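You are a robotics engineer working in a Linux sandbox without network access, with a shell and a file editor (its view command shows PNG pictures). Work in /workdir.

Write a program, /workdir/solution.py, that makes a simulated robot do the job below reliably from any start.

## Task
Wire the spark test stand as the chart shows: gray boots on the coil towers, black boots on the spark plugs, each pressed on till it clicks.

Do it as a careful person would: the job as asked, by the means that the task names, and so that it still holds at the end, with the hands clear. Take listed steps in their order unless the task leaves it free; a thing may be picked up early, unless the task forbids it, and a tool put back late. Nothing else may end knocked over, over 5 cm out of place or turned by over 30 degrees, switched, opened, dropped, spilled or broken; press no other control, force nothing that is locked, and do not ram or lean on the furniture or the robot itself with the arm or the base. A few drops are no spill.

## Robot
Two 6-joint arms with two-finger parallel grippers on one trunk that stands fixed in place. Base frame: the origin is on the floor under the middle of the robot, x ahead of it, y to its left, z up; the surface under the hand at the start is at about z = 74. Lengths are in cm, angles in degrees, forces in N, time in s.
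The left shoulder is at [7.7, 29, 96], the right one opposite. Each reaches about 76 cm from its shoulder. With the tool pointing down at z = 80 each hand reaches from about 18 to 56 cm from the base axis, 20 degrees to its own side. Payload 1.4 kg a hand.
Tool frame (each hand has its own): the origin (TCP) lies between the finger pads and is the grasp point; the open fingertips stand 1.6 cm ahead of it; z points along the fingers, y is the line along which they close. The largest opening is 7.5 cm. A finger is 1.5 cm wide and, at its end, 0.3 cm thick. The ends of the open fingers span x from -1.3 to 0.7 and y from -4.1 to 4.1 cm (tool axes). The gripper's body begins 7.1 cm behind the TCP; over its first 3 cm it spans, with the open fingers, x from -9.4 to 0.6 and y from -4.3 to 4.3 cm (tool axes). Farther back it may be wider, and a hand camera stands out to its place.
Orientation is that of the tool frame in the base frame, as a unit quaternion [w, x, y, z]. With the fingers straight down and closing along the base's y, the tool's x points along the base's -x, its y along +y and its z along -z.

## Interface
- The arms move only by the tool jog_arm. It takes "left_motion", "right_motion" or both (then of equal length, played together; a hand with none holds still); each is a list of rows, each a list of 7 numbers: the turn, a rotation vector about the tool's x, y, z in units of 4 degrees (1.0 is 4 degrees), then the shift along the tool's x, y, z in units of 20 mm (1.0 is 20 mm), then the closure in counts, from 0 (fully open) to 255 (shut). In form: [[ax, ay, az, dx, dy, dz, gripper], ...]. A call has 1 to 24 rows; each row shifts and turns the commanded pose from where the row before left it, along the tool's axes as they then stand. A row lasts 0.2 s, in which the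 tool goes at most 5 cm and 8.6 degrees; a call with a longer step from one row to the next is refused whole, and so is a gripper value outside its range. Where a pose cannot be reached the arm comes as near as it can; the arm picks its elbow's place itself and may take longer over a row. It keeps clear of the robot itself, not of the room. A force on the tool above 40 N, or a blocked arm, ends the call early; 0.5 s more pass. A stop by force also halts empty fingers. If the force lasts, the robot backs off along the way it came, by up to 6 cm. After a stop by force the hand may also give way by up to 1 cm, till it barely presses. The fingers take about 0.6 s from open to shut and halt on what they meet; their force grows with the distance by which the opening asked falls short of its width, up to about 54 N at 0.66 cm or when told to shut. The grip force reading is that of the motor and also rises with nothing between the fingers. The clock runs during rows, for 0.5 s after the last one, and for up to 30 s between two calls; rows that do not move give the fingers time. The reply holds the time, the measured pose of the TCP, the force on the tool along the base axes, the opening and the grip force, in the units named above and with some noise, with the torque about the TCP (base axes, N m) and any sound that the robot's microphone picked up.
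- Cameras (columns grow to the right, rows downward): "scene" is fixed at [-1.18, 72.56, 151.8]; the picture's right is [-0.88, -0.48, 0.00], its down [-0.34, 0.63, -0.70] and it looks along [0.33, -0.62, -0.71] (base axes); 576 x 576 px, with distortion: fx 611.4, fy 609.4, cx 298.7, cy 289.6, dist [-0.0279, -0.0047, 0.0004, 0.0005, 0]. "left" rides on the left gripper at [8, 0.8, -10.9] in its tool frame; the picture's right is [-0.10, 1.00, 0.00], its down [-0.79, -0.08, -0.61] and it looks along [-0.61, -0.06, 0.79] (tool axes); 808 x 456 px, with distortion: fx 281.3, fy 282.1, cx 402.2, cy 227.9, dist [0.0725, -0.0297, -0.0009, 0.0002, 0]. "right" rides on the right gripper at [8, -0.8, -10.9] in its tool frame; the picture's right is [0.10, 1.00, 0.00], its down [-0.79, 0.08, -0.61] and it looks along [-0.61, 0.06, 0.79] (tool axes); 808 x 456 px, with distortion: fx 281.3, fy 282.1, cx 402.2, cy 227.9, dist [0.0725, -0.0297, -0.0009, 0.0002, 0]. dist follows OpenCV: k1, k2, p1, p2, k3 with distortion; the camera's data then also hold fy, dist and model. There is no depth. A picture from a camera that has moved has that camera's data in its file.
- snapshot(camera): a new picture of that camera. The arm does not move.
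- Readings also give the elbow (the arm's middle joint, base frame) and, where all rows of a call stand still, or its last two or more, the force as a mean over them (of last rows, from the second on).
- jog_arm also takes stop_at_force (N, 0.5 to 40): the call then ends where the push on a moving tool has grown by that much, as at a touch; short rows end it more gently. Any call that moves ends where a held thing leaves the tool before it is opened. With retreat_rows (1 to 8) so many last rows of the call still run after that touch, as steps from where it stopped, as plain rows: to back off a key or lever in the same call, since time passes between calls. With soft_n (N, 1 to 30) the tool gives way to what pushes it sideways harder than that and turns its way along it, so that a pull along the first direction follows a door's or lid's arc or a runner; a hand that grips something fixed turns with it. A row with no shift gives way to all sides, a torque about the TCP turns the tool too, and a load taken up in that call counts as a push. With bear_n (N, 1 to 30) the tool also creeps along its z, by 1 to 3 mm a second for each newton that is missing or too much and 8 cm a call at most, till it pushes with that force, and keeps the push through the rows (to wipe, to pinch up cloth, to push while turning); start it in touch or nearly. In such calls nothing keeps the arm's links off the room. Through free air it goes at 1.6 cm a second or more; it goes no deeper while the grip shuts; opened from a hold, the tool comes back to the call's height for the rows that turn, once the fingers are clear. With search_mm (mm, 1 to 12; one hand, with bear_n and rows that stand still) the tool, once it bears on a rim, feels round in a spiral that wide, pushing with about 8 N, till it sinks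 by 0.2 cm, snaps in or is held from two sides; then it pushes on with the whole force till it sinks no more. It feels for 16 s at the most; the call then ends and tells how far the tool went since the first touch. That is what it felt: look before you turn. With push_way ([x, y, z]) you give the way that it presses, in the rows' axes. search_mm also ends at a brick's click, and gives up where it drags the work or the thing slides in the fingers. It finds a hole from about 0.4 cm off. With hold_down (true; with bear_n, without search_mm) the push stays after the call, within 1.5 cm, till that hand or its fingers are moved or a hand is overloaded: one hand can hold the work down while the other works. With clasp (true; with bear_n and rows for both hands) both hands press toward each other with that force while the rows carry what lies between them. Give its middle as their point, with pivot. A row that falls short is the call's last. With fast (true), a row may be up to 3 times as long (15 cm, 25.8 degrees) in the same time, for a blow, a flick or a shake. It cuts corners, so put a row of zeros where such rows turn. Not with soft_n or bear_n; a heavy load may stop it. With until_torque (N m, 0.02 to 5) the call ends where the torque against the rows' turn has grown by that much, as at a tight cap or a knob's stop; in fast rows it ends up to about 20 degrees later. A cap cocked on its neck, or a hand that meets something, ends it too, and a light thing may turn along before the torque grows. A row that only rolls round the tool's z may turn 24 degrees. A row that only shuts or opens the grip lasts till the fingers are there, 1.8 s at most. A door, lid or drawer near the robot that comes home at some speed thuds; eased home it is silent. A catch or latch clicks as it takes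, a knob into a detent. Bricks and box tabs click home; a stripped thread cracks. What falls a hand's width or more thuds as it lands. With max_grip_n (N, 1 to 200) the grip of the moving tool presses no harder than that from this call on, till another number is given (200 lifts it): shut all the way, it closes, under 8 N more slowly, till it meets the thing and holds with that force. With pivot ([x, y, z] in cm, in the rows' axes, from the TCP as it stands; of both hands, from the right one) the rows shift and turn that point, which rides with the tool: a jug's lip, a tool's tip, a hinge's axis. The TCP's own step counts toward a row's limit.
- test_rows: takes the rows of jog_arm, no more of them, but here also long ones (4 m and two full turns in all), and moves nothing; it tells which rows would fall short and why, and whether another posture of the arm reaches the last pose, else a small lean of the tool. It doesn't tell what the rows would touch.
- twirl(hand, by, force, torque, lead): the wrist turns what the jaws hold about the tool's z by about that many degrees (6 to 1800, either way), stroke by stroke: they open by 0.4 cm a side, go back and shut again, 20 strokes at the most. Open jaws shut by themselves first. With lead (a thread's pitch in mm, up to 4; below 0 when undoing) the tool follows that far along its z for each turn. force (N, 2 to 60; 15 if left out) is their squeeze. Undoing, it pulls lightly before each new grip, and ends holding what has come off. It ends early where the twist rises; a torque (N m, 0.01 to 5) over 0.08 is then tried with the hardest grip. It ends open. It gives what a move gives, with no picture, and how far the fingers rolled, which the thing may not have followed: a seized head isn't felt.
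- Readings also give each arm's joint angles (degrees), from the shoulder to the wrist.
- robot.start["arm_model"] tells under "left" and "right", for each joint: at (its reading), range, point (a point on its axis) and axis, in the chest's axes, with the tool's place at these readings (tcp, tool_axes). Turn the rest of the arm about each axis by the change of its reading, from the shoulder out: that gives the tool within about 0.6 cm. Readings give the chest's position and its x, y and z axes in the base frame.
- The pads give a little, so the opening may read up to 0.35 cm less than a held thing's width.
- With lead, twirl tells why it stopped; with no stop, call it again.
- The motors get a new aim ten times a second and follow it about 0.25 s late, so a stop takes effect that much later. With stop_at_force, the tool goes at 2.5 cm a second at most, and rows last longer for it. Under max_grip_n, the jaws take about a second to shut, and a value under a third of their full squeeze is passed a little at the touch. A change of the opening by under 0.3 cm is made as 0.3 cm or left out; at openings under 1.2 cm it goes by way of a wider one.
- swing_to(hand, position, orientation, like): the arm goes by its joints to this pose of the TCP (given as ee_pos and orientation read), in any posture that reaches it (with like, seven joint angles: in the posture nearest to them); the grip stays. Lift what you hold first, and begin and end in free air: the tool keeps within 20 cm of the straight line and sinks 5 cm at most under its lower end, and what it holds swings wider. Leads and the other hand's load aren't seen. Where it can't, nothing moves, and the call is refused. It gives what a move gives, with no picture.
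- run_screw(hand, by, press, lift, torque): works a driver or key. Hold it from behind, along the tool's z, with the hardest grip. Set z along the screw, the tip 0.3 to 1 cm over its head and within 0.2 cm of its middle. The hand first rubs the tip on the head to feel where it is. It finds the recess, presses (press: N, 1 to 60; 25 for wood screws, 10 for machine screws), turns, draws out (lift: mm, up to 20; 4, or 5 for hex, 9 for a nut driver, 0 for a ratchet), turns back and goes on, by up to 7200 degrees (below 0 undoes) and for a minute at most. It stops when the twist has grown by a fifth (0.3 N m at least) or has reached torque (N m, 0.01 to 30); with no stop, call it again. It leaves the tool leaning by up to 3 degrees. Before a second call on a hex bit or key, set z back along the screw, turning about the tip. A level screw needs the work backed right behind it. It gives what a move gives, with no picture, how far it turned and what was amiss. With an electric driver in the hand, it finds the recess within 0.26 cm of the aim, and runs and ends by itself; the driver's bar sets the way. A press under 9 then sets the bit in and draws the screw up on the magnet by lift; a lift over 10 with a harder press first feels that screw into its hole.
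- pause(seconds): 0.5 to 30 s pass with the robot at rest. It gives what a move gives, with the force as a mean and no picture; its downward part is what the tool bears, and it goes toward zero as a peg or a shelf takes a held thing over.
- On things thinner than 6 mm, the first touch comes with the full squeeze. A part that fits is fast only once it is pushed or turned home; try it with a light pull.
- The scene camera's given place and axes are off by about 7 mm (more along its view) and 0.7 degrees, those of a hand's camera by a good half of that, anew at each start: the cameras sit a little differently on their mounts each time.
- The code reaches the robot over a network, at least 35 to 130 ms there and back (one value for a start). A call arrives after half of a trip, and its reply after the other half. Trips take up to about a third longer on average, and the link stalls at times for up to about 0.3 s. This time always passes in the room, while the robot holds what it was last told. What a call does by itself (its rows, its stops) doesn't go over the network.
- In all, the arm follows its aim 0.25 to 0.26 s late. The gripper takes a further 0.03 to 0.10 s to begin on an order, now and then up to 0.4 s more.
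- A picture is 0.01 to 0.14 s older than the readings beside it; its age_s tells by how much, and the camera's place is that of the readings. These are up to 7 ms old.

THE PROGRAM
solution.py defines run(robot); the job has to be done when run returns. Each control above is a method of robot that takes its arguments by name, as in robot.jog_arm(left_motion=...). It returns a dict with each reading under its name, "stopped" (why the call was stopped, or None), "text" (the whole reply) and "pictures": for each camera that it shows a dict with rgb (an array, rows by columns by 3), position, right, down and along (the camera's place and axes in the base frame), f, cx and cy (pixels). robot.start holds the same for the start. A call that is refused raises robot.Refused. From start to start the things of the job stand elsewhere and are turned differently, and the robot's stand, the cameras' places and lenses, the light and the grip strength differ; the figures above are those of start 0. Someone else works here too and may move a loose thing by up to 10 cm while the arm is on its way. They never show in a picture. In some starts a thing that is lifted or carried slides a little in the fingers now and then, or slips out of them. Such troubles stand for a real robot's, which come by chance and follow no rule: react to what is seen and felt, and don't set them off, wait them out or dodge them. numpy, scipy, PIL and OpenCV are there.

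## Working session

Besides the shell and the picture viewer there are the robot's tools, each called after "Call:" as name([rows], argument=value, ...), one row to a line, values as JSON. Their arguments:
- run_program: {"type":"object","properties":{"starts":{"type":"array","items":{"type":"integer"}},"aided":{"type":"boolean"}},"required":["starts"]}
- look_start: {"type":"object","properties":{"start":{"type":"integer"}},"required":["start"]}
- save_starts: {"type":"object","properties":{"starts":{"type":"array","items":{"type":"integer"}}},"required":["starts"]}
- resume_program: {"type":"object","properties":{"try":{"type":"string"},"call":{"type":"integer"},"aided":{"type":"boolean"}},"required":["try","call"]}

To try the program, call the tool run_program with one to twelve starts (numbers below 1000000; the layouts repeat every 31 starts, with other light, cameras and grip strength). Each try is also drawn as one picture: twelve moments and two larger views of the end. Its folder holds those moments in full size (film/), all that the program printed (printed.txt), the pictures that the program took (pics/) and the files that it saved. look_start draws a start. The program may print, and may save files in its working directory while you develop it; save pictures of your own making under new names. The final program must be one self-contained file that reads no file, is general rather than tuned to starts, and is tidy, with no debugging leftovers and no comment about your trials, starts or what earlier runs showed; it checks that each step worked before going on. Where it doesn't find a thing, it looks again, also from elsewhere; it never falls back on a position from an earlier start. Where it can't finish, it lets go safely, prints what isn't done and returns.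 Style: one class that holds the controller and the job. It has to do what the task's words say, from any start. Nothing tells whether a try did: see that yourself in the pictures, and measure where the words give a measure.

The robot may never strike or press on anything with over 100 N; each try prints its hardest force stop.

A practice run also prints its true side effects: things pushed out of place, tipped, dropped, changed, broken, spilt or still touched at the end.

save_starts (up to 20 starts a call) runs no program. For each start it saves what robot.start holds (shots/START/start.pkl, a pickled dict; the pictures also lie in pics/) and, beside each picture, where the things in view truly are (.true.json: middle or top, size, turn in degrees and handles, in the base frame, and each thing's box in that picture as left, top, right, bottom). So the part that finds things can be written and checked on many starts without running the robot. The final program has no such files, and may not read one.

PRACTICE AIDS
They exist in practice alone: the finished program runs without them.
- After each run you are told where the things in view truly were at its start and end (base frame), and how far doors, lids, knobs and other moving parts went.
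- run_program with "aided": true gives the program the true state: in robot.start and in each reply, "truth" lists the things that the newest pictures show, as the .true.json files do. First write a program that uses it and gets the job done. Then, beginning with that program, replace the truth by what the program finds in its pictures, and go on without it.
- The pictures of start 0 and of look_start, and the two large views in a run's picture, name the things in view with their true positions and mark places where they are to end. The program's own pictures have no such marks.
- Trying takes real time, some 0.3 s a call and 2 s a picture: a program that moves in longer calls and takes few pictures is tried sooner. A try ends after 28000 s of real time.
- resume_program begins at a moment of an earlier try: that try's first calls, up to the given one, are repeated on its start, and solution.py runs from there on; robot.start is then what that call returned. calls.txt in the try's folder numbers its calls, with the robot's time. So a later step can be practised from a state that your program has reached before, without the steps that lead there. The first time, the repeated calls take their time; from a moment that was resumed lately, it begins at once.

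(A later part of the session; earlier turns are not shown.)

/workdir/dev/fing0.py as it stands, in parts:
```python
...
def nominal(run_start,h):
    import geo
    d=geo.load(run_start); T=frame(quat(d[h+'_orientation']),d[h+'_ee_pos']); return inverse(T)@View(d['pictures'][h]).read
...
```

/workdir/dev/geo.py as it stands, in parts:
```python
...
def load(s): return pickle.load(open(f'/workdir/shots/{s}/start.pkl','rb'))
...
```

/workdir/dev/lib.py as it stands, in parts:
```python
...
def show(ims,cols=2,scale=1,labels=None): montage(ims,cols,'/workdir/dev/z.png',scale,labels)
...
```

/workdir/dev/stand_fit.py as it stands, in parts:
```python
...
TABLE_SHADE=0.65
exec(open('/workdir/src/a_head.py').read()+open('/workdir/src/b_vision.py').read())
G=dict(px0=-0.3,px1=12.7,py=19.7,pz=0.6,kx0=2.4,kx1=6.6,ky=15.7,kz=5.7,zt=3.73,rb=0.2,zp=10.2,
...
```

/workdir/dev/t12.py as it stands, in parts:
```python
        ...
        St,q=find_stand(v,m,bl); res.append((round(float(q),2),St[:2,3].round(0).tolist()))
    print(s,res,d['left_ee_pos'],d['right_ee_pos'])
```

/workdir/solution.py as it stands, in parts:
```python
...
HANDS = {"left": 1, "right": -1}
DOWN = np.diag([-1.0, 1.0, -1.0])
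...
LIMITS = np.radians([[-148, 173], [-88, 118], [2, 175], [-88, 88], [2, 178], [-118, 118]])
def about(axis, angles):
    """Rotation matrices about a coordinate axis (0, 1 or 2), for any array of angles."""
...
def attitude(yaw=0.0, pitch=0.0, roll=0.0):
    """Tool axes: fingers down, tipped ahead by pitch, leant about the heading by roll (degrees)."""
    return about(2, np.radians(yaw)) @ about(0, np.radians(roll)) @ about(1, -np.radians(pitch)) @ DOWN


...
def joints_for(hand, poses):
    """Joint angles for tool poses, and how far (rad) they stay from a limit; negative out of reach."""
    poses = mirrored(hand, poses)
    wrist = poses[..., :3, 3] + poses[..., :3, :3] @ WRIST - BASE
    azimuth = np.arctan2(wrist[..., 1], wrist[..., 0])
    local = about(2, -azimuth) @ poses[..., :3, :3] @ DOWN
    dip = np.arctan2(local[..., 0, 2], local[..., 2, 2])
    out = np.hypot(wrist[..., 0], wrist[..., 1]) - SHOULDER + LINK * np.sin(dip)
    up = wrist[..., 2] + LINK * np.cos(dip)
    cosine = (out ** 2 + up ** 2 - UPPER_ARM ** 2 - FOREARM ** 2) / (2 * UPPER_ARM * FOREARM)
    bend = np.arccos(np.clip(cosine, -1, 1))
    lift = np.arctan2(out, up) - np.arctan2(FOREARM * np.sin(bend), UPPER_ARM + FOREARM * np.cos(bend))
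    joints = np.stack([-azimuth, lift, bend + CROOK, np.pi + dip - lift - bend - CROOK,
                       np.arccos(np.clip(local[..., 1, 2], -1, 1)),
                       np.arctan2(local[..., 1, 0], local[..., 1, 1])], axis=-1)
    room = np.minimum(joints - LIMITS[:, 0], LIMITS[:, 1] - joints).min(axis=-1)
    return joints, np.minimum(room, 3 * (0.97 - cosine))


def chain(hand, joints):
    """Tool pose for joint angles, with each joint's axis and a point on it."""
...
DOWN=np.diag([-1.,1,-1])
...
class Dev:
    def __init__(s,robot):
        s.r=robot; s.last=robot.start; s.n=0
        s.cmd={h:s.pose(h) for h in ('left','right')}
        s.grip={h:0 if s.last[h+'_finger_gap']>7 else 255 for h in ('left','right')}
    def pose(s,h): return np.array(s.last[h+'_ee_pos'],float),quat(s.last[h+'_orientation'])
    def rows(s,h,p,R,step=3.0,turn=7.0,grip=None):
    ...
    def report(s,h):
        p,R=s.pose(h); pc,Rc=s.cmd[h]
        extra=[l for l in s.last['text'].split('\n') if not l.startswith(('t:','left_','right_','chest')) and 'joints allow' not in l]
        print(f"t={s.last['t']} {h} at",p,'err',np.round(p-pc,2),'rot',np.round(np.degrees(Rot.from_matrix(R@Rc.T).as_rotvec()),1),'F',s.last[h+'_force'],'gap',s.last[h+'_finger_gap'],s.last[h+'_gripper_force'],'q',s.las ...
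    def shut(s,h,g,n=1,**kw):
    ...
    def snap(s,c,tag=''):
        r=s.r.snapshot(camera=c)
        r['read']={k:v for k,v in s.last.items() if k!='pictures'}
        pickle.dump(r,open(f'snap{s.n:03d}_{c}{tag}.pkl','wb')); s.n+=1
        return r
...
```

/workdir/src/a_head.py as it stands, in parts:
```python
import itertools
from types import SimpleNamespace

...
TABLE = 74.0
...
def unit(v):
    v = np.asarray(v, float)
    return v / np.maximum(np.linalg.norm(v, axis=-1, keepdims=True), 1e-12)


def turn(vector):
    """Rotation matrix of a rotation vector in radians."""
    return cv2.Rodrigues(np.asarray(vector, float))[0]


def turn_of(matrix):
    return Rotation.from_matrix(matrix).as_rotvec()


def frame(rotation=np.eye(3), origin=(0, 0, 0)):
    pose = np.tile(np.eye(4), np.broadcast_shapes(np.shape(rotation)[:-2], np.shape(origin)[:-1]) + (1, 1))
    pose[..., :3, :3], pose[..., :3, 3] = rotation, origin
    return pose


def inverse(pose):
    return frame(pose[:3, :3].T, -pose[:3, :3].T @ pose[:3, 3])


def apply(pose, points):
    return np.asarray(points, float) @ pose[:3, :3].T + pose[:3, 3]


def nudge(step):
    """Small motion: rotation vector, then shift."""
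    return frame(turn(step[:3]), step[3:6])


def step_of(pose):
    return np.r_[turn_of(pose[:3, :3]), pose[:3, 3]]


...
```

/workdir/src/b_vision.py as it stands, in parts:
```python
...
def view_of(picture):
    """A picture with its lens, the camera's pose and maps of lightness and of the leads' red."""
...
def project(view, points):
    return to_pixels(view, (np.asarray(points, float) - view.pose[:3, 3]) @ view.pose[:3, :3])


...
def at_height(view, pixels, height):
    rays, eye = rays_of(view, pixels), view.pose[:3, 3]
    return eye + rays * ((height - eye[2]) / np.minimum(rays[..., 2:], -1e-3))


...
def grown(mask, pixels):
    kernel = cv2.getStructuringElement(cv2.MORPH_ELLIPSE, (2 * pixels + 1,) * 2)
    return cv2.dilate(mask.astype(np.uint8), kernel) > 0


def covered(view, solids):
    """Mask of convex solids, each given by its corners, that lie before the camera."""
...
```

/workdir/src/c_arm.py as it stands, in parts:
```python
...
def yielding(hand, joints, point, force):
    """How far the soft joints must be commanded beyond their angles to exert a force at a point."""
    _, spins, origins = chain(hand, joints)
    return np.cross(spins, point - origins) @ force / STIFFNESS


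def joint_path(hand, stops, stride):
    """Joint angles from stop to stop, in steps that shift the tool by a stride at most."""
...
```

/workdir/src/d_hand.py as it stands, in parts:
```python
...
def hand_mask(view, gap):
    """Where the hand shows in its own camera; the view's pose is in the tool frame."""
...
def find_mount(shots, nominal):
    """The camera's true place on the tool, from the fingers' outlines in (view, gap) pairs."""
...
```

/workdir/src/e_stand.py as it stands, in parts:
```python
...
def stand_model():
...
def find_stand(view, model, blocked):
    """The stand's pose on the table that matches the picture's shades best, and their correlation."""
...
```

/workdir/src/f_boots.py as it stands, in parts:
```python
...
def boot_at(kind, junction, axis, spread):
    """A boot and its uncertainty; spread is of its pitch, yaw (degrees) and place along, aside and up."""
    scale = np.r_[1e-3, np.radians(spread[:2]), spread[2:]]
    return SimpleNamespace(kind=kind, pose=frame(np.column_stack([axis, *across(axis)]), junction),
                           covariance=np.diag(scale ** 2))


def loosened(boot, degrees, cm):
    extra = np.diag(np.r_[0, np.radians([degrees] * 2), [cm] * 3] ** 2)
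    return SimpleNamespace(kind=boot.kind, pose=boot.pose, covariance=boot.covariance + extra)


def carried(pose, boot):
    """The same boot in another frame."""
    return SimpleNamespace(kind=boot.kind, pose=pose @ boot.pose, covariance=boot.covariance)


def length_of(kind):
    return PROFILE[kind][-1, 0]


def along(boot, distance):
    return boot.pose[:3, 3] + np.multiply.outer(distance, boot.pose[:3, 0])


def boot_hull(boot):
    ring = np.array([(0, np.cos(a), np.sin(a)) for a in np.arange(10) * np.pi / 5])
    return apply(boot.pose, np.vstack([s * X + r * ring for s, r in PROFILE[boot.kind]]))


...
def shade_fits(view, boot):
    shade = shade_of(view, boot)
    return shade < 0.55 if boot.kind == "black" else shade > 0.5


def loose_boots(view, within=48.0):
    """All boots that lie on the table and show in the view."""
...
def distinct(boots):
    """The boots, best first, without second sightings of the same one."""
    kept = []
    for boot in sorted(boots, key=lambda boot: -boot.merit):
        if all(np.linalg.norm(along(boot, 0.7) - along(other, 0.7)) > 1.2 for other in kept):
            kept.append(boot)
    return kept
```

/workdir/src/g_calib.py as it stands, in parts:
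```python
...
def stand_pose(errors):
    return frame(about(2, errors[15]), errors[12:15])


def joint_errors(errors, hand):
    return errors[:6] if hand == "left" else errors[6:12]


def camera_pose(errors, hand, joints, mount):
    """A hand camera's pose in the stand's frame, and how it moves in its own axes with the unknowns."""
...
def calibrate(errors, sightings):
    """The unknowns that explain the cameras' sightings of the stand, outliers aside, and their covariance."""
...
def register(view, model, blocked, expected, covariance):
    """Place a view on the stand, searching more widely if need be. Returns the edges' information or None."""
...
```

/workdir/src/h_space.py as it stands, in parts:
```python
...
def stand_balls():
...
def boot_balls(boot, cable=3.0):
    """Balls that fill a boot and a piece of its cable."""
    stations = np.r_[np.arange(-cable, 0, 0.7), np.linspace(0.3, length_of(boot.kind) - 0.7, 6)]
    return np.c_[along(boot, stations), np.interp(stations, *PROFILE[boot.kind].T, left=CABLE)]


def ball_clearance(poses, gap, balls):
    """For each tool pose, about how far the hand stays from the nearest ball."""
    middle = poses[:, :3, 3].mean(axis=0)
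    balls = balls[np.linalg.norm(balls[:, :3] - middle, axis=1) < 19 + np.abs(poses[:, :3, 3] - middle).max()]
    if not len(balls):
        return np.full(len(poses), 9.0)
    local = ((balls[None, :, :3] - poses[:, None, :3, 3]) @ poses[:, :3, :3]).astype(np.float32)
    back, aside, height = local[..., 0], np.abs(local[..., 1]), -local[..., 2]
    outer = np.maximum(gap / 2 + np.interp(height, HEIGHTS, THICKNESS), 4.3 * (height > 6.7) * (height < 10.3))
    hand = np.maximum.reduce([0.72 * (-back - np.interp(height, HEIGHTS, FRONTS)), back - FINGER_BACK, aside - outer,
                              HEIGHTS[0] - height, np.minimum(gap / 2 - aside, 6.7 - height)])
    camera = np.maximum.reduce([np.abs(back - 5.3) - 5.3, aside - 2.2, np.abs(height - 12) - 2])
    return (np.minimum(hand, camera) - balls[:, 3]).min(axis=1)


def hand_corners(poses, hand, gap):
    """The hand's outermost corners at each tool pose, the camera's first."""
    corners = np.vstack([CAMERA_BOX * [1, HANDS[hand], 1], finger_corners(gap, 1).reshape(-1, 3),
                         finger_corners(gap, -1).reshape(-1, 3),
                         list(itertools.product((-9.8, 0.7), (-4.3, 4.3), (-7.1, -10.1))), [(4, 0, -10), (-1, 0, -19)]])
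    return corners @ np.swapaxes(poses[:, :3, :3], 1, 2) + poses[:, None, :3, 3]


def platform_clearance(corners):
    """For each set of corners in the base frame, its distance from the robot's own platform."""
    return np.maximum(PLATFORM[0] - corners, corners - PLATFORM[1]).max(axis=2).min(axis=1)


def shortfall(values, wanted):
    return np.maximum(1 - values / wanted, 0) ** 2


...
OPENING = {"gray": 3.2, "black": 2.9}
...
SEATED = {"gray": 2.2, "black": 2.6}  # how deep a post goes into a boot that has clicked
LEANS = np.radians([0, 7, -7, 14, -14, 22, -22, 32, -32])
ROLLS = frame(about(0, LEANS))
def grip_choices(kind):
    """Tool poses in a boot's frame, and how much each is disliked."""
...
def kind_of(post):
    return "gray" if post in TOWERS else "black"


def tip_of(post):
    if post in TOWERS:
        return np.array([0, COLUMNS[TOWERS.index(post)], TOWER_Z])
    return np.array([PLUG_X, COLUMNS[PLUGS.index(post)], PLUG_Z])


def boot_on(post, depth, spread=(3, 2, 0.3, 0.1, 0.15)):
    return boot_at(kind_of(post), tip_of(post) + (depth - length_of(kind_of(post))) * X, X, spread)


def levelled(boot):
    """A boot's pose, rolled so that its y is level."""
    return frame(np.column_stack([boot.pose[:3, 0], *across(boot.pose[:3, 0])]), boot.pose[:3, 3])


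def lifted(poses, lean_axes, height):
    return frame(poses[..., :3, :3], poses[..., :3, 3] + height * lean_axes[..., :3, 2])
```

```bash
cd /workdir; cat > src/j_job.py <<'E'


# --------------------------------------------------------------------- job

WIRING = {"A": "3", "B": "2", "C": "1", "D": "6", "E": "4", "F": "7", "G": "8", "H": "5"}

# Each lead with the posts that its boots go to in turn. A gray boot first hangs on the outer tower, which lays
# its black boot beside the stand; a black boot waits, unclicked, where it leaves room for the gray ones below.
MOVES = [("D", "A5D3"), ("E", "H4E"), ("F", "H5F"), ("G", "H6G"), ("H", "H"), ("G", "8"), ("F", "7"), ("D", "6"),
         ("C", "A5C"), ("B", "A3B"), ("A", "A"), ("B", "2"), ("C", "1"), ("A", "3"), ("H", "5")]
HUNG = {"gray": 1.3, "black": 1.5}
PARKED = np.radians([-58, 5, 92, 80, 90, 0])
ABOVE_ALL = 14.5


class SparkStandWirer:
    """Wires the stand lead by lead. All poses are in the stand's frame; a step that fails raises RuntimeError."""

    def __init__(self, robot):
        self.robot, self.reply = robot, robot.start
        self.model, self.fixed = stand_model(), stand_balls()
        self.errors, self.covariance, self.sightings = ERROR_MEAN.copy(), np.diag(ERROR_SPREAD ** 2), []
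        self.aim = {hand: self.reading(hand) for hand in HANDS}
        self.nominal = {hand: inverse(self.aim[hand]) @ view_of(robot.start["pictures"][hand]).pose for hand in HANDS}
        self.mount = dict(self.nominal)
        self.offset = {hand: np.zeros(6) for hand in HANDS}  # true joint angles less read ones, as last seen
        self.trim = {hand: np.zeros(6) for hand in HANDS}  # commanded joint angles less those reached
        self.counts = dict.fromkeys(HANDS, 0)
        self.hand = "left"
        self.held = None  # the boot in the fingers, in the tool's frame
        self.places, self.depths = {}, {}  # the post that each (lead, kind) is on; how deep on each post
        self.loose, self.cables, self.spurned = [], np.zeros((0, 4)), []
        self.clicked = False

    # ---- arm control

    def reading(self, hand):
        axes = Rotation.from_quat(np.roll(self.reply[hand + "_orientation"], -1)).as_matrix()
        return frame(axes, self.reply[hand + "_ee_pos"])

    def gap(self):
        return self.reply[self.hand + "_finger_gap"]

    def joints(self):
        return joints_for(self.hand, self.reading(self.hand))[0]

    def joints_at(self, pose):
        return joints_for(self.hand, stand_pose(self.errors) @ pose, self.offset[self.hand])[0]

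    def pose_at(self, joints):
        return inverse(stand_pose(self.errors)) @ chain(self.hand, joints + self.offset[self.hand])[0]

    def tool(self):
        return self.pose_at(self.joints())

    def jog(self, rows, **options):
        """Play rows of turns and shifts; returns whether they ran through."""
        hand = self.hand
        for first in range(0, len(rows), 24):
            motion = [[*map(float, row), self.counts[hand]] for row in rows[first:first + 24]]
            self.reply = self.robot.jog_arm(**{hand + "_motion": motion}, **options)
            self.clicked |= "snap" in self.reply["text"]
            if self.reply["stopped"] or "out of reach" in self.reply["text"]:
                self.aim[hand], self.trim[hand] = self.reading(hand), np.zeros(6)
                return False
        return True

    def drive(self, stops, stride=1.5, still=1):
        """Command the arm through these joint angles."""
        hand, rows = self.hand, []
        for joints in joint_path(hand, [joints_for(hand, self.aim[hand])[0], *stops], stride):
            pose = chain(hand, np.clip(joints, *LIMITS.T))[0]
            rows.append(step_of(inverse(self.aim[hand]) @ pose) / np.repeat([np.radians(4), 2], 3))
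            self.aim[hand] = pose
        return self.jog(rows + [np.zeros(6)] * still)

    def reach(self, goal, tolerance=0.15, tries=3):
        """Bring the tool to a pose nearby, making up for the joints' sag and friction."""
        target, trim = self.joints_at(goal), self.trim
        for _ in range(tries):
            if not self.drive([target + trim[self.hand]]):
                return False
            miss = step_of(inverse(goal) @ self.tool())
            if np.linalg.norm(miss[3:]) < tolerance and np.linalg.norm(miss[:3]) < 0.03:
                break
            trim[self.hand] = np.clip(trim[self.hand] + 0.8 * (target - self.joints()), -TRIM_LIMIT, TRIM_LIMIT)
        return np.linalg.norm(miss[3:]) < 0.6

    def travel(self, goal, floor=ABOVE_ALL):
        """Go to a pose by the lowest clear way that keeps the tool above a floor."""
        hand = self.hand
        self.offset[hand] = joint_errors(self.errors, hand).copy()
        ends, balls, routes = (self.tool(), goal), self.obstacles(), []
        for rise in (0, 3, 6, 10, 15):
            tops = [frame(origin=(max(floor - end[2, 3], 0) + rise) * Z) @ end for end in ends]
            stops = [np.clip(self.joints_at(top), LIMITS[:, 0] + 0.05, LIMITS[:, 1] - 0.05) for top in tops]
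            poses = np.array([self.pose_at(joints) for joints in joint_path(hand, stops, 2.5)])
            low = np.maximum(floor - 1 - poses[:, 2, 3], 0)
            routes.append(((self.strain(hand, poses, self.gap(), balls, 1.5) + low).max() + 0.03 * rise, stops))
        stops = min(routes, key=lambda route: route[0])[1]
        if not self.drive([joints + self.trim[hand] for joints in (*stops, self.joints_at(goal))],
                          3.0 if self.held else 4.5):
            raise RuntimeError("the arm was stopped on its way")

    def use(self, hand):
        """Work with this hand; the other one is parked first."""
        if hand != self.hand:
            self.park()
            self.hand = hand

    def park(self):
        self.travel(self.pose_at(PARKED))

    def open_to(self, gap):
        counts = round(255 * (1 - gap / 7.5))
        if counts != self.counts[self.hand]:
            self.counts[self.hand] = counts
            self.jog([np.zeros(6)], max_grip_n=200)

    def squeeze(self, newtons):
        self.counts[self.hand] = 255
        self.jog([np.zeros(6)] * 7, max_grip_n=newtons)

    # ---- seeing

    def picture(self):
        return view_of(self.robot.snapshot(camera=self.hand)["pictures"][self.hand])

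    def look(self, view=None, gap=None):
        """A picture from the hand, placed on the stand; this also refines what is known of the arm's errors."""
        hand, view, mount = self.hand, view or self.picture(), self.mount[self.hand]
        joints = joints_for(hand, view.pose @ inverse(self.nominal[hand]))[0]
        view.pose = mount
        view.hidden = grown(hand_mask(view, gap or self.gap()), 1)
        in_hand = covered(view, [boot_hull(self.held)] if self.held else [])
        view.pose = expected = self.pose_at(joints) @ mount
        boots = covered(view, [boot_hull(boot) for boot in self.mounted()])
        jacobian = camera_pose(self.errors, hand, joints, mount)[1]
        information = register(view, self.model, grown(view.hidden | view.red | in_hand | boots, 3), expected,
                               jacobian @ self.covariance @ jacobian.T + UNMODELLED)
        if information is not None:
            self.sightings = [seen for seen in self.sightings[-70:]
                              if seen.hand != hand or np.abs(seen.joints - joints).max() > 0.08]
            self.sightings.append(SimpleNamespace(
                hand=hand, joints=joints, mount=mount, pose=view.pose,
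                weight=information @ np.linalg.inv(4 * np.eye(6) + UNMODELLED @ information)))
            self.errors, self.covariance = calibrate(self.errors, self.sightings)
            self.offset[hand] = joints_for(hand, stand_pose(self.errors) @ view.pose @ inverse(mount))[0] - joints
        view.placed = information is not None
        return view

    def find_the_stand(self):
        """Find the stand roughly, from the hand that sees it best."""
        for attempt in range(4):
            found = []
            for self.hand in HANDS:
                if attempt:
                    self.drive([np.radians([30 - 12 * attempt, 12, 85, 95 - 12 * attempt, 90, 20 * attempt - 30])], 4.5)
                view = self.picture() if attempt else view_of(self.robot.start["pictures"][self.hand])
                pose, view.pose = view.pose, self.nominal[self.hand]
                blocked, view.pose = grown(hand_mask(view, self.gap()), 6) | view.red, pose
                found.append((*find_stand(view, self.model, blocked), self.hand))
            found.sort(key=lambda result: -result[1])
            stand, match, _ = found[0]
            if match > 0.65:
                self.errors[12:] = *stand[:3, 3], turn_of(stand[:3, :3])[2]
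                self.covariance[12:, 12:] = np.diag([1, 1, 0.01, 0.003])
                return [hand for *_, hand in found]
        raise RuntimeError("the stand wasn't found")

    def calibrate_hands(self):
        """Find each camera on its hand and each hand on the stand."""
        hands = self.find_the_stand()
        for self.hand in hands:
            first, gap = self.picture(), self.gap()
            self.travel(self.viewpoint([2, 21 * HANDS[self.hand], 0], -20 * HANDS[self.hand], 30), 22)
            self.open_to(OPENING["gray"])
            shots = [(first, gap), (self.picture(), self.gap())]
            self.mount[self.hand] = find_mount([(copy(view), gap) for view, gap in shots], self.nominal[self.hand])[0]
            for view, gap in shots:
                self.look(view, gap)
            self.park()

    def viewpoint(self, target, heading, distance):
        """A tool pose from which the hand's camera has a target well in view, looking about along a heading."""
        swing, pitch, lean, extra = np.array(list(itertools.product(
            range(-60, 61, 15), range(-10, 41, 10), (0, 15, -15), (-4, 0, 4)))).T
        axes = attitude(heading + swing, pitch, lean)
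        eye = self.mount[self.hand][:3, 3] + (distance + extra)[:, None] * unit([-0.33, 0, 1])
        poses = frame(axes, target - (axes @ eye[:, :, None])[..., 0])
        dislike = (swing / 60) ** 2 + ((pitch - 5) / 50) ** 2 + (lean / 40) ** 2 + (extra / 10) ** 2
        return poses[(self.strain(self.hand, poses, 3.5, self.obstacles(), 2.5) * 3 + dislike).argmin()]

    def survey(self, spots):
        """Look at each (place, heading) and note the loose boots and cables that show."""
        boots = []
        for place, heading, distance in spots:
            self.travel(self.viewpoint(place, heading, distance))
            view = self.look()
            view.hidden |= grown(covered(view, [boot_hull(boot) for boot in self.mounted()]), 4)
            boots += loose_boots(view, distance + 14)
        self.loose = distinct(boots)

    def mounted(self, but=None):
        return [boot_on(post, depth) for post, depth in self.depths.items() if post != but]

    # ---- planning

    def obstacles(self, but=None):
        """Balls for the stand and the boots on it, less one post and its boot."""
        balls = self.fixed
        if but:
            balls = balls[(np.linalg.norm(balls[:, 1:3] - tip_of(but)[1:], axis=1) > 0.01)]
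        return np.vstack([balls] + [boot_balls(boot) for boot in self.mounted(but)])

    def strain(self, hand, poses, gap, balls, margin=0.6):
        """How near each tool pose comes to the arm's limits or to a collision: 0 is well clear, 2 or more touches."""
        shape, poses = poses.shape[:-2], poses.reshape(-1, 4, 4)
        based = stand_pose(self.errors) @ poses
        joints, room = joints_for(hand, based, joint_errors(self.errors, hand))
        misread = inverse(based[room.argmax()]) @ chain(hand, joints[room.argmax()])[0]
        corners = hand_corners(based, hand, gap)
        platform = np.minimum(platform_clearance(corners), platform_clearance(hand_corners(based @ misread, hand, gap)))
        return 2 * (shortfall(room, 0.14) + shortfall(platform - 0.1, margin) + shortfall(
            ball_clearance(poses, gap, balls), margin) + shortfall(corners[..., 2].min(1) - TABLE, margin / 2)).reshape(shape)

    def post_strain(self, hand, post, depth, grips):
        """For each lean and grip: the strain of putting a boot on a post, or taking it off."""
        kind, balls = kind_of(post), self.obstacles(post)
        width = 2 * PROFILE[kind][-1, 1] - 0.1
        on, off = (boot_on(post, d).pose @ ROLLS[:, None] @ grips for d in (depth, -1.0))
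        return np.maximum.reduce([self.strain(hand, on, OPENING[kind], balls), self.strain(hand, on, width, balls),
                                  self.strain(hand, off, width, balls)]) + 0.8 * LEANS[:, None] ** 2

    def table_strain(self, hand, boot, grips):
        """For each lean and grip: the strain of taking a loose boot."""
        rolled, gap = levelled(boot) @ ROLLS[:, None], OPENING[boot.kind]
        poses, balls = rolled @ grips, self.obstacles()
        others = [boot_balls(other) for other in self.loose
                  if np.linalg.norm(along(other, 1.5) - along(boot, 1.5)) > 1.3]
        clutter = ball_clearance(poses.reshape(-1, 4, 4), gap, np.vstack([self.cables] + others))
        return (self.strain(hand, poses, gap, balls) + self.strain(hand, lifted(poses, rolled, 4), gap, balls[:0]) / 2
                + np.minimum(0.3 * shortfall(clutter, 0.4), 1.5).reshape(poses.shape[:2]) + 1.5 * LEANS[:, None] ** 2)

    def plan(self, boot, source, post, depth, hands=HANDS):
        """The hand, lean and grip that suit both taking a boot and putting it on a post."""
        (grips, dislike), plans = grip_choices(boot.kind), []
        for hand in hands:
            taking = (self.post_strain(hand, source, self.depths[source], grips) if source
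                      else self.table_strain(hand, boot, grips))
            cost = taking + self.post_strain(hand, post, depth, grips).min(axis=0) + dislike + 0.15 * (hand != self.hand)
            lean, grip = np.unravel_index(cost.argmin(), cost.shape)
            plans.append(SimpleNamespace(cost=cost.min(), hand=hand, roll=ROLLS[lean], grip=grips[grip]))
        return min(plans, key=lambda plan: plan.cost)

    # ---- finding boots

    def find_gray(self, post, depth):
        """The loose gray boot on a post's side that is best taken next."""
        side = np.sign(tip_of(post)[1])
        self.use("left" if side > 0 else "right")
        self.survey([([x, 25 * side, 0], -90 * side, 28) for x in (-2, 17)])
        boots = [boot for boot in self.loose if boot.kind == "gray" and boot.merit > 0.75]
        if not boots:
            raise RuntimeError("no loose gray boot was found")
        return min(boots, key=lambda boot: self.plan(boot, None, post, depth, [self.hand]).cost + 3 * (1 - boot.merit)
                   + 0.05 * np.linalg.norm(along(boot, 2.0) - [-4, 20 * side, 1])
                   + sum(np.linalg.norm(along(boot, 2.0) - spot) < 2 for spot in self.spurned))

    def find_black(self, lead):
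        """The loose black boot that lies beside a lead's gray boot."""
        tip = tip_of(self.places[lead, "gray"])
        side = np.sign(tip[1])
        expected = np.array([-4, tip[1] + 7 * side, 1])
        self.use("left" if side > 0 else "right")
        self.survey([(expected, 0, 23)])
        boots = [boot for boot in self.loose if boot.kind == "black" and boot.pose[0, 0] > 0.3]
        if not boots:
            raise RuntimeError("the black boot wasn't found")
        return min(boots, key=lambda boot: np.linalg.norm(along(boot, 0.0) - expected) + 8 * (1 - boot.pose[0, 0]))

    # ---- handling boots

    def pick(self, boot, source, post, depth):
        """Grip a boot, on the table or on a source post, so that it can go on to another post."""
        plan = self.plan(boot, source, post, depth)
        self.use(plan.hand)
        self.open_to(OPENING[boot.kind])
        rolled = levelled(boot) @ plan.roll
        self.travel(lifted(rolled @ plan.grip, rolled, 5))
        for height in (0,) if source else (2.2, 0):
            view = self.look()
            boot = fit_boot(view, loosened(boot, 2, 0.2))
            if boot.merit < 0.6 or not (source or shade_fits(view, boot)):
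                raise RuntimeError("the boot isn't where it was seen")
            if height:
                self.cables = cable_balls(view, boot)
                plan = self.plan(boot, source, post, depth, [self.hand])
            rolled = levelled(boot) @ plan.roll
            goal = lifted(rolled @ plan.grip, rolled, height)
            goal[2, 3] += max(0.15 - hand_corners(goal[None], self.hand, self.gap())[..., 2].min(), 0)
            self.reach(goal)
        boot = fit_boot(self.look(), loosened(boot, 2, 0.12))
        before = carried(inverse(self.tool()), boot)
        self.squeeze(LIGHT_GRIP)
        if not 1.1 < self.gap() < 2.3:
            raise RuntimeError("the fingers missed the boot")
        self.held = gripped(before, (2, 1.5, 0.12, 0.07, 0.1))
        return rolled

    def check_held(self):
        """Look, and see how the boot lies in the fingers now."""
        view = self.look()
        local = copy(view)
        local.pose = self.mount[self.hand]
        fresh = fit_boot(local, gripped(self.held, (7, 1.5, 0.4, 0.07, 0.3)))
        if fresh.end < 0.6 or self.gap() < 1.0:
            raise RuntimeError("the boot slipped out")
        ends = [project(local, along(boot, np.array([0, length_of(boot.kind)]))) for boot in (fresh, self.held)]
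        slid = np.abs(ends[0] - ends[1]).max() > 3
        self.held = fresh if slid else fit_boot(local, loosened(self.held, 0.7, 0.03))
        return view

    def grip_now(self):
        return inverse(levelled(self.held) @ frame(about(0, np.pi)))

    def mouth(self, post):
        """Where the held boot's mouth is from a post's tip."""
        return apply(self.tool(), along(self.held, length_of(self.held.kind))) - tip_of(post)

    def slide(self, post, rolled, depth, most):
        """Push or pull the held boot along a post to a depth, with a force that grows while it sticks."""
        hand, force, at = self.hand, 0.0, self.mouth(post)[0]
        way = np.sign(depth - at)
        self.clicked = False
        while way * (depth - at) > 0 and force < (most if way * at > 0.45 or way < 0 else 9) and not self.clicked:
            goal = frame(origin=(at + 0.35 * way) * X) @ rolled @ self.grip_now()
            target = self.joints_at(goal)
            point = apply(stand_pose(self.errors), tip_of(post))
            push = yielding(hand, target, point, way * force * stand_pose(self.errors)[:3, 0])
            if not self.drive([target + self.trim[hand] + push]):
                break
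            gained = way * (self.mouth(post)[0] - at)
            at += way * gained
            force = max(force + (max(1.2, 0.2 * force) if gained < 0.17 else min(2 * (0.4 - gained), 0.3)), 0)
            stray = frame(origin=(at - (goal @ self.held.pose)[0, 3] - length_of(self.held.kind) + tip_of(post)[0]) * X)
            self.trim[hand] = np.clip(self.trim[hand] + 0.4 * (self.joints_at(stray @ goal) - self.joints()),
                                      -TRIM_LIMIT, TRIM_LIMIT)
        self.drive([self.joints()])
        return self.mouth(post)[0]

    def put(self, post, home, low):
        """Carry the held boot to a post and press it on: till it clicks, or only so far that it hangs there."""
        kind = self.held.kind
        depth = SEATED[kind] if home else HUNG[kind]
        roll = ROLLS[self.post_strain(self.hand, post, depth, self.grip_now()[None]).argmin()]
        rolled = boot_on(post, 0).pose @ roll
        self.travel(lifted(frame(origin=-1.3 * X) @ rolled @ self.grip_now(), rolled, 0 if low else 3),
                    0 if low else ABOVE_ALL)
        self.check_held()
        for shift in (0, 0.15, -0.15, 0.3, -0.3):
            shifted = frame(origin=shift * Z) @ rolled
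            for _ in range(3):
                self.reach(frame(origin=-0.6 * X) @ shifted @ self.grip_now(), 0.07, 4)
                self.check_held()
                if np.linalg.norm(self.mouth(post)[1:] - [0, shift]) < 0.15:
                    break
            self.squeeze(200)
            reached = self.slide(post, shifted, depth + 0.6 * home, 36 if home else 12)
            if self.clicked or (not home and reached > 0.8):
                self.depths[post] = SEATED[kind] if self.clicked else reached
                break
            self.slide(post, shifted, -0.5, 25)
            self.squeeze(LIGHT_GRIP)
        else:
            raise RuntimeError("the boot wouldn't go on")
        self.held = None
        self.open_to(OPENING[kind])
        self.reach(lifted(self.tool(), rolled, 5), 1)

    def move(self, lead, post):
        """Bring one of a lead's boots to a post."""
        kind, home = kind_of(post), post in (lead, WIRING[lead])
        depth, source = SEATED[kind] if home else HUNG[kind], self.places.get((lead, kind))
        if source:
            boot = boot_on(source, self.depths[source])
        else:
            boot = self.find_gray(post, depth) if kind == "gray" else self.find_black(lead)
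        rolled = self.pick(boot, source, post, depth)
        if source:
            del self.places[lead, kind], self.depths[source]
            self.slide(source, frame(rolled[:3, :3], boot_on(source, 0).pose[:3, 3]), -1.0, 25)
        else:
            self.reach(lifted(self.tool(), rolled, 4), 1)
            self.check_held()
        self.put(post, home, low=bool(source) and kind == "gray")
        self.places[lead, kind] = post

    def run(self):
        self.calibrate_hands()
        for lead, posts in MOVES:
            for post in posts:
                self.move(lead, post)
        self.park()


def run(robot):
    SparkStandWirer(robot).run()
E
python - <<'E'
s=open('/workdir/src/j_job.py').read()
s=s.replace("ABOVE_ALL = 14.5\n","ABOVE_ALL = 14.5\nLIGHT_GRIP = 14\nTRIM_LIMIT = np.radians([0.8, 0.8, 0.8, 2, 2, 2])\n")
open('/workdir/src/j_job.py','w').write(s)
s=open('/workdir/src/a_head.py').read()
s=s.replace("from types import","from copy import copy\nfrom types import")
open('/workdir/src/a_head.py','w').write(s)
s=open('/workdir/src/h_space.py').read()
s=s.replace('''def ball_clearance''','''def cable_balls(view, boot):
    """Balls for the cables that the view shows on the table around a boot."""
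    spots = at_height(view, np.argwhere(view.red & ~view.hidden)[:, ::-1], CABLE)
    spots = np.unique(np.rint(3 * spots[np.linalg.norm(spots - along(boot, 2.5), axis=1) < 4]), axis=0) / 3
    return np.c_[spots[:, :2], np.tile([0.5, 0.12], (len(spots), 1))]


def ball_clearance''')
s+='''

def gripped(boot, spread):
    """A boot in the tool's frame, as the fingers centre it between them."""
    return boot_at(boot.kind, boot.pose[:3, 3] * [1, 0, 1], unit(boot.pose[:3, 0] * [1, 0, 1]), spread)
'''
open('/workdir/src/h_space.py','w').write(s)
E
cat > dev/wrap.py <<'E'


# ================= development wrapper
import pickle, time, os, traceback
np.set_printoptions(precision=2, suppress=True, linewidth=220, legacy='1.25')
DEG = np.repeat([57.3, 1], 3)
def W(*a):
    with open('log.txt', 'a') as f: print(*a, file=f)
class Counting:
    def __init__(s, r): s.r = r; s.n = 0; s.start = r.start; s.Refused = r.Refused; s.pic = None
    def jog_arm(s, **k):
        s.n += 1; r = s.r.jog_arm(**k)
        x = [l for l in r['text'].split('\n') if not l.startswith(('t:', 'left_', 'right_', 'chest')) and 'joints allow' not in l]
        if x or r['stopped']: W('      !! call', s.n, r['stopped'], x)
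        return r
    def snapshot(s, **k):
        s.n += 1; r = s.r.snapshot(**k); s.pic = r['pictures'][k['camera']]; return r
def bdesc(b):
    a = b.pose[:3, 0]
    return f"{b.kind[0]}{along(b, length_of(b.kind) / 2)} yaw{np.degrees(np.arctan2(a[1], a[0])):.0f} up{np.degrees(np.arcsin(a[2])):.0f} m{getattr(b, 'merit', 0):.2f}"
def pdesc(T):
    R = T[:3, :3] @ DOWN; e = Rotation.from_matrix(R).as_euler('ZXY', degrees=True)
    return f"{T[:3, 3]} y{e[0]:.0f} l{e[1]:.0f} p{-e[2]:.0f}"
FITS = []
_fit = fit_boot
def fit_boot(view, boot):
    f = _fit(view, boot); FITS.append((view.pose, boot, f)); return f
class Dev(SparkStandWirer):
    shot = 0; pending = None; quiet = False
    def flush(s):
        if s.pending:
            d = s.pending; d['fits'] = FITS[-3:] if len(FITS) <= 3 else []; d['loose'] = s.loose if len(FITS) > 3 else []
            pickle.dump(d, open(f"v{d['n']:03d}.pkl", 'wb'))
        FITS.clear(); s.pending = None
    def look(s, view=None, gap=None):
        s.flush(); before = s.tool(); t = time.time()
        v = super().look(view, gap); s.shot += 1
        p = dict(s.robot.pic); p['rgb'] = cv2.imencode('.jpg', p['rgb'], [1, 97])[1]
        s.pending = dict(n=s.shot, pic=p, pose=v.pose.copy(), hand=s.hand, mount=s.mount[s.hand], gap=s.gap(), depths=dict(s.depths), held=s.held, expected=before @ s.mount[s.hand])
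        W(f"    look {s.shot} c{s.robot.n} {s.hand[0]} share {v.share:.2f} at {pdesc(s.tool())} corr {(s.tool() - before)[:3, 3]} {np.degrees(turn_of(s.tool()[:3, :3] @ before[:3, :3].T))} gap {s.gap()} cpu {time.time() - t:.1f}")
        return v
    def drive(s, stops, *a, **k):
        ok = super().drive(stops, *a, **k); s.drives = getattr(s, 'drives', 0) + 1
        if s.quiet is not False:
            h = s.hand; R = s.tool()[:3, :3] @ s.held.pose[:3, 0]
            W(f"      c{s.robot.n} mouth {s.mouth(s.quiet)} ax {np.degrees(R[1:])} F {s.reply[h + '_force']} lag {(s.aim[h] - s.reading(h))[:3, 3]} trim {np.degrees(s.trim[h])} gap {s.gap()}")
        elif getattr(s, 'goal', None) is not None: s.trail.append(str((s.tool() - s.goal)[:3, 3]))
        return ok
    def reach(s, goal, *a, **k):
        s.goal, s.trail = goal, []; r = super().reach(goal, *a, **k); s.goal = None
        W(f"    reach c{s.robot.n} {pdesc(goal)} {' '.join(s.trail)} F {s.reply[s.hand + '_force']}"); return r
    def travel(s, goal, *a, **k):
        super().travel(goal, *a, **k); W(f"    travel c{s.robot.n} t{s.reply['t']:.0f} {s.hand[0]} {pdesc(goal)} err {(s.tool() - goal)[:3, 3]} q {np.degrees(s.joints()).round()}")
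    def slide(s, post, rolled, depth, most):
        W('    slide', post, round(depth, 2)); s.quiet = post
        try: return super().slide(post, rolled, depth, most)
        finally: s.quiet = False
    def plan(s, boot, *a, **k):
        t = time.time(); p = super().plan(boot, *a, **k)
        W(f"    plan {bdesc(boot)} -> {p.hand} cost {p.cost:.2f} grip {pdesc(p.roll @ p.grip)} cpu {time.time() - t:.1f}"); return p
    def survey(s, *a):
        super().survey(*a); W('    loose', '; '.join(map(bdesc, s.loose)))
    def squeeze(s, n):
        if FITS: W('    boot', bdesc(FITS[-1][2]))
        super().squeeze(n); W('    squeeze', n, 'gap', s.gap(), s.reply[s.hand + '_gripper_force'])
    def check_held(s):
        v = super().check_held(); g = s.grip_now()
        W(f"    held m{s.held.merit:.2f} fits {len(FITS)} grip {pdesc(g)} fresh {pdesc(inverse(levelled(FITS[0][2]) @ frame(about(0, np.pi))))} mouth {apply(s.tool(), along(s.held, length_of(s.held.kind)))}"); return v
    def move(s, lead, post):
        s.flush(); s.op = getattr(s, 'op', -1) + 1
        pickle.dump({k: v for k, v in s.__dict__.items() if k not in ('robot', 'reply')} | dict(calls=s.robot.n), open(f'ck{s.op:02d}.pkl', 'wb'))
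        W(f"== op {s.op} {lead}->{post} c{s.robot.n} t{s.reply['t']:.0f} real {time.time() - s.t0:.0f}")
        if s.op >= STOP: raise KeyboardInterrupt
        super().move(lead, post)
def run(robot):
    r = Counting(robot)
    try:
        if RESUME:
            d = Dev.__new__(Dev); d.__dict__.update(pickle.load(open(RESUME, 'rb'))); d.robot, d.reply, r.n = r, robot.start, d.calls
            if 'left_ee_pos' not in d.reply: d.reply = robot.pause(seconds=0.5); r.n += 1
            d.t0 = time.time(); d.op -= 1
            for lead, post in [(l, p) for l, ps in MOVES for p in ps][d.op + 1:]: d.move(lead, post)
            d.finish() if hasattr(d, 'finish') else d.park()
        else:
            d = Dev(r); d.t0 = time.time(); d.run()
    except KeyboardInterrupt: pass
    except Exception:
        W(traceback.format_exc()); print(traceback.format_exc()[-300:])
    d.flush(); W('== end', d.reply['t'], time.time() - d.t0); print('op', getattr(d, 'op', None), 't', d.reply['t'], 'real', round(time.time() - d.t0), {k: round(float(v), 1) for k, v in d.depths.items()})
E
cat > mk.sh <<'E'
#!/bin/bash
# mk.sh STOP [RESUME]
cd /workdir; cat src/*.py dev/wrap.py > solution.py; echo "STOP = ${1:-99}; RESUME = '${2}'" >> solution.py; python -c "import ast;ast.parse(open('solution.py').read())"
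E
chmod +x mk.sh; ./mk.sh 4
cat > dev/mock.py <<'E'
# offline smoke test: ideal arm, canned pictures
import pickle,sys,os,time
os.makedirs('/tmp/mock',exist_ok=True); os.chdir('/tmp/mock'); open('log.txt','w')
exec(open('/workdir/solution.py').read())
class R:
    class Refused(Exception): pass
    def __init__(s):
        s.start=pickle.load(open('/workdir/shots/0/start.pkl','rb')); s.r=dict(s.start)
    def jog_arm(s,**k):
        for h in HANDS:
            if h+'_motion' in k:
                T=frame(Rotation.from_quat(np.roll(s.r[h+'_orientation'],-1)).as_matrix(),s.r[h+'_ee_pos'])
                for row in k[h+'_motion']:
                    assert np.linalg.norm(row[:3])*4<8.6 and np.linalg.norm(row[3:6])*2<5,row
                    T=T@nudge(np.array(row[:6])*np.repeat([np.radians(4),2],3))
                s.r=dict(s.r); s.r[h+'_orientation']=np.roll(Rotation.from_matrix(T[:3,:3]).as_quat(),1); s.r[h+'_ee_pos']=T[:3,3]; s.r[h+'_finger_gap']=max(7.5*(1-row[6]/255),1.8); s.r['stopped']=None; s.r['text']='t:'
        return s.r
    def snapshot(s,camera): return s.start
run(R())
E
python dev/mock.py; cut -c1-220 /tmp/mock/log.txt
```

```text
k (most recent call last):
  File "<string>", line 1387, in run
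  File "<string>", line 1297, in run
  File "<string>", line 1376, in move
  File "<string>", line 1289, in move
  File "<string>", line 1369, in check_held
  File "<string>", line 1212, in check_held
RuntimeError: the boot slipped out

op 0 t 0.0 real 4 {}
    travel c2 t0 l [ 0.35 20.68 17.57] y-20 l0 p-0 err [0. 0. 0.] q [ -1.  17. 100.  63.  90. -22.]
    look 1 c4 l share 0.95 at [ 0.36 22.95 17.49] y-22 l-1 p3 corr [ 0.01  2.27 -0.08] [-1.89 -3.01 -1.87] gap 3.2058823529411766 cpu 0.2
    look 2 c4 l share 0.76 at [ 0.34 22.96 17.44] y-22 l-1 p4 corr [-0.02  0.01 -0.04] [ 0.01 -0.04 -0.  ] gap 3.2058823529411766 cpu 0.0
    travel c5 t0 l [-15.85  44.34  27.01] y57 l-2 p6 err [0. 0. 0.] q [-58.   5.  92.  80.  90.  -0.]
    travel c7 t0 r [  0.38 -20.77  17.6 ] y20 l0 p-0 err [-0. -0.  0.] q [28. 31. 79. 70. 90.  8.]
    look 3 c9 r share 0.73 at [  0.63 -21.36  17.49] y22 l-2 p-5 corr [ 0.24 -0.59 -0.11] [-3.95  4.22  2.25] gap 3.2058823529411766 cpu 0.3
    look 4 c9 r share 0.73 at [  0.63 -21.38  17.49] y22 l-2 p-5 corr [ 0.01 -0.01 -0.  ] [-0.03  0.03  0.  ] gap 3.2058823529411766 cpu 0.0
    travel c10 t0 r [-15.1  -59.48  27.  ] y-56 l-1 p-3 err [-0. -0.  0.] q [-58.   5.  92.  80.  90.   0.]
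== op 0 D->A c10 t0 real 2
    travel c11 t0 r [-15.2  -59.43  27.05] y-56 l-1 p-2 err [ 0. -0.  0.] q [-58.   5.  92.  80.  90.  -0.]
    travel c13 t0 l [-2.61 25.4  15.25] y-90 l0 p-0 err [ 0.  0. -0.] q [  1.   7. 118.  58.  92. -89.]
    look 5 c14 l share 0.76 at [-2.69 25.38 15.21] y-90 l0 p0 corr [-0.08 -0.03 -0.04] [-0.03 -0.16 -0.04] gap 3.2058823529411766 cpu 0.0
    travel c15 t0 l [16.39 25.4  15.25] y-90 l0 p-0 err [0. 0. 0.] q [  1.  51.  51.  80.  92. -89.]
    look 6 c16 l share 0.76 at [16.38 25.37 15.3 ] y-90 l0 p0 corr [-0.01 -0.03  0.04] [-0.03 -0.17 -0.05] gap 3.2058823529411766 cpu 0.1
    loose g[-6.4  16.33  0.94] yaw-98 up-1 m0.94; b[-2.28 14.92  0.79] yaw-102 up-1 m0.87
    plan g[-6.4  16.33  0.94] yaw-98 up-1 m0.94 -> left cost 0.05 grip [2.29 0.   0.82] y-0 l0 p14 cpu 0.3
    plan g[-6.4  16.33  0.94] yaw-98 up-1 m0.94 -> left cost 0.05 grip [2.29 0.   0.82] y-0 l0 p14 cpu 0.6
    travel c17 t0 l [-6.44 16.08  6.76] y-98 l0 p13 err [0. 0. 0.] q [ 13.  10. 136.  37.  79. -85.]
    look 7 c18 l share 0.76 at [-6.55 16.08  6.74] y-98 l0 p13 corr [-0.11  0.   -0.02] [-0.06 -0.16 -0.04] gap 3.2058823529411766 cpu 0.1
    plan g[-6.39 16.35  0.89] yaw-98 up-1 m0.94 -> left cost 0.07 grip [2.33 0.   0.85] y-0 l0 p11 cpu 0.3
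    reach c19 [-6.43 16.06  3.93] y-98 l0 p10 [0. 0. 0.] F [-1.6, 0.4, -0.6]
    look 8 c20 l share 0.76 at [-6.46 16.06  3.92] y-98 l0 p10 corr [-0.03  0.01 -0.  ] [-0.   -0.05 -0.  ] gap 3.2058823529411766 cpu 0.1
    reach c21 [-6.42 16.11  1.66] y-98 l0 p9 [0. 0. 0.] F [-1.6, 0.4, -0.6]
    look 9 c22 l share 0.76 at [-6.42 16.1   1.66] y-98 l-0 p9 corr [ 0. -0.  0.] [ 0.01  0.   -0.  ] gap 3.2058823529411766 cpu 0.1
    boot g[-6.37 16.37  0.79] yaw-98 up-2 m0.94
    squeeze 14 gap 1.8 0.0
    reach c24 [-6.43 16.    5.66] y-98 l-0 p9 [0. 0. 0.] F [-1.6, 0.4, -0.6]
    look 10 c25 l share 0.76 at [-6.37 16.    5.68] y-98 l-0 p10 corr [0.06 0.01 0.01] [-0.06  0.09 -0.01] gap 1.8 cpu 0.1
Traceback (most recent call last):
  File "<string>", line 1387, in run
  File "<string>", line 1297, in run
  File "<string>", line 1376, in move
  File "<string>", line 1289, in move
  File "<string>", line 1369, in check_held
  File "<string>", line 1212, in check_held
RuntimeError: the boot slipped out

== end 0.0 4.115069150924683
```

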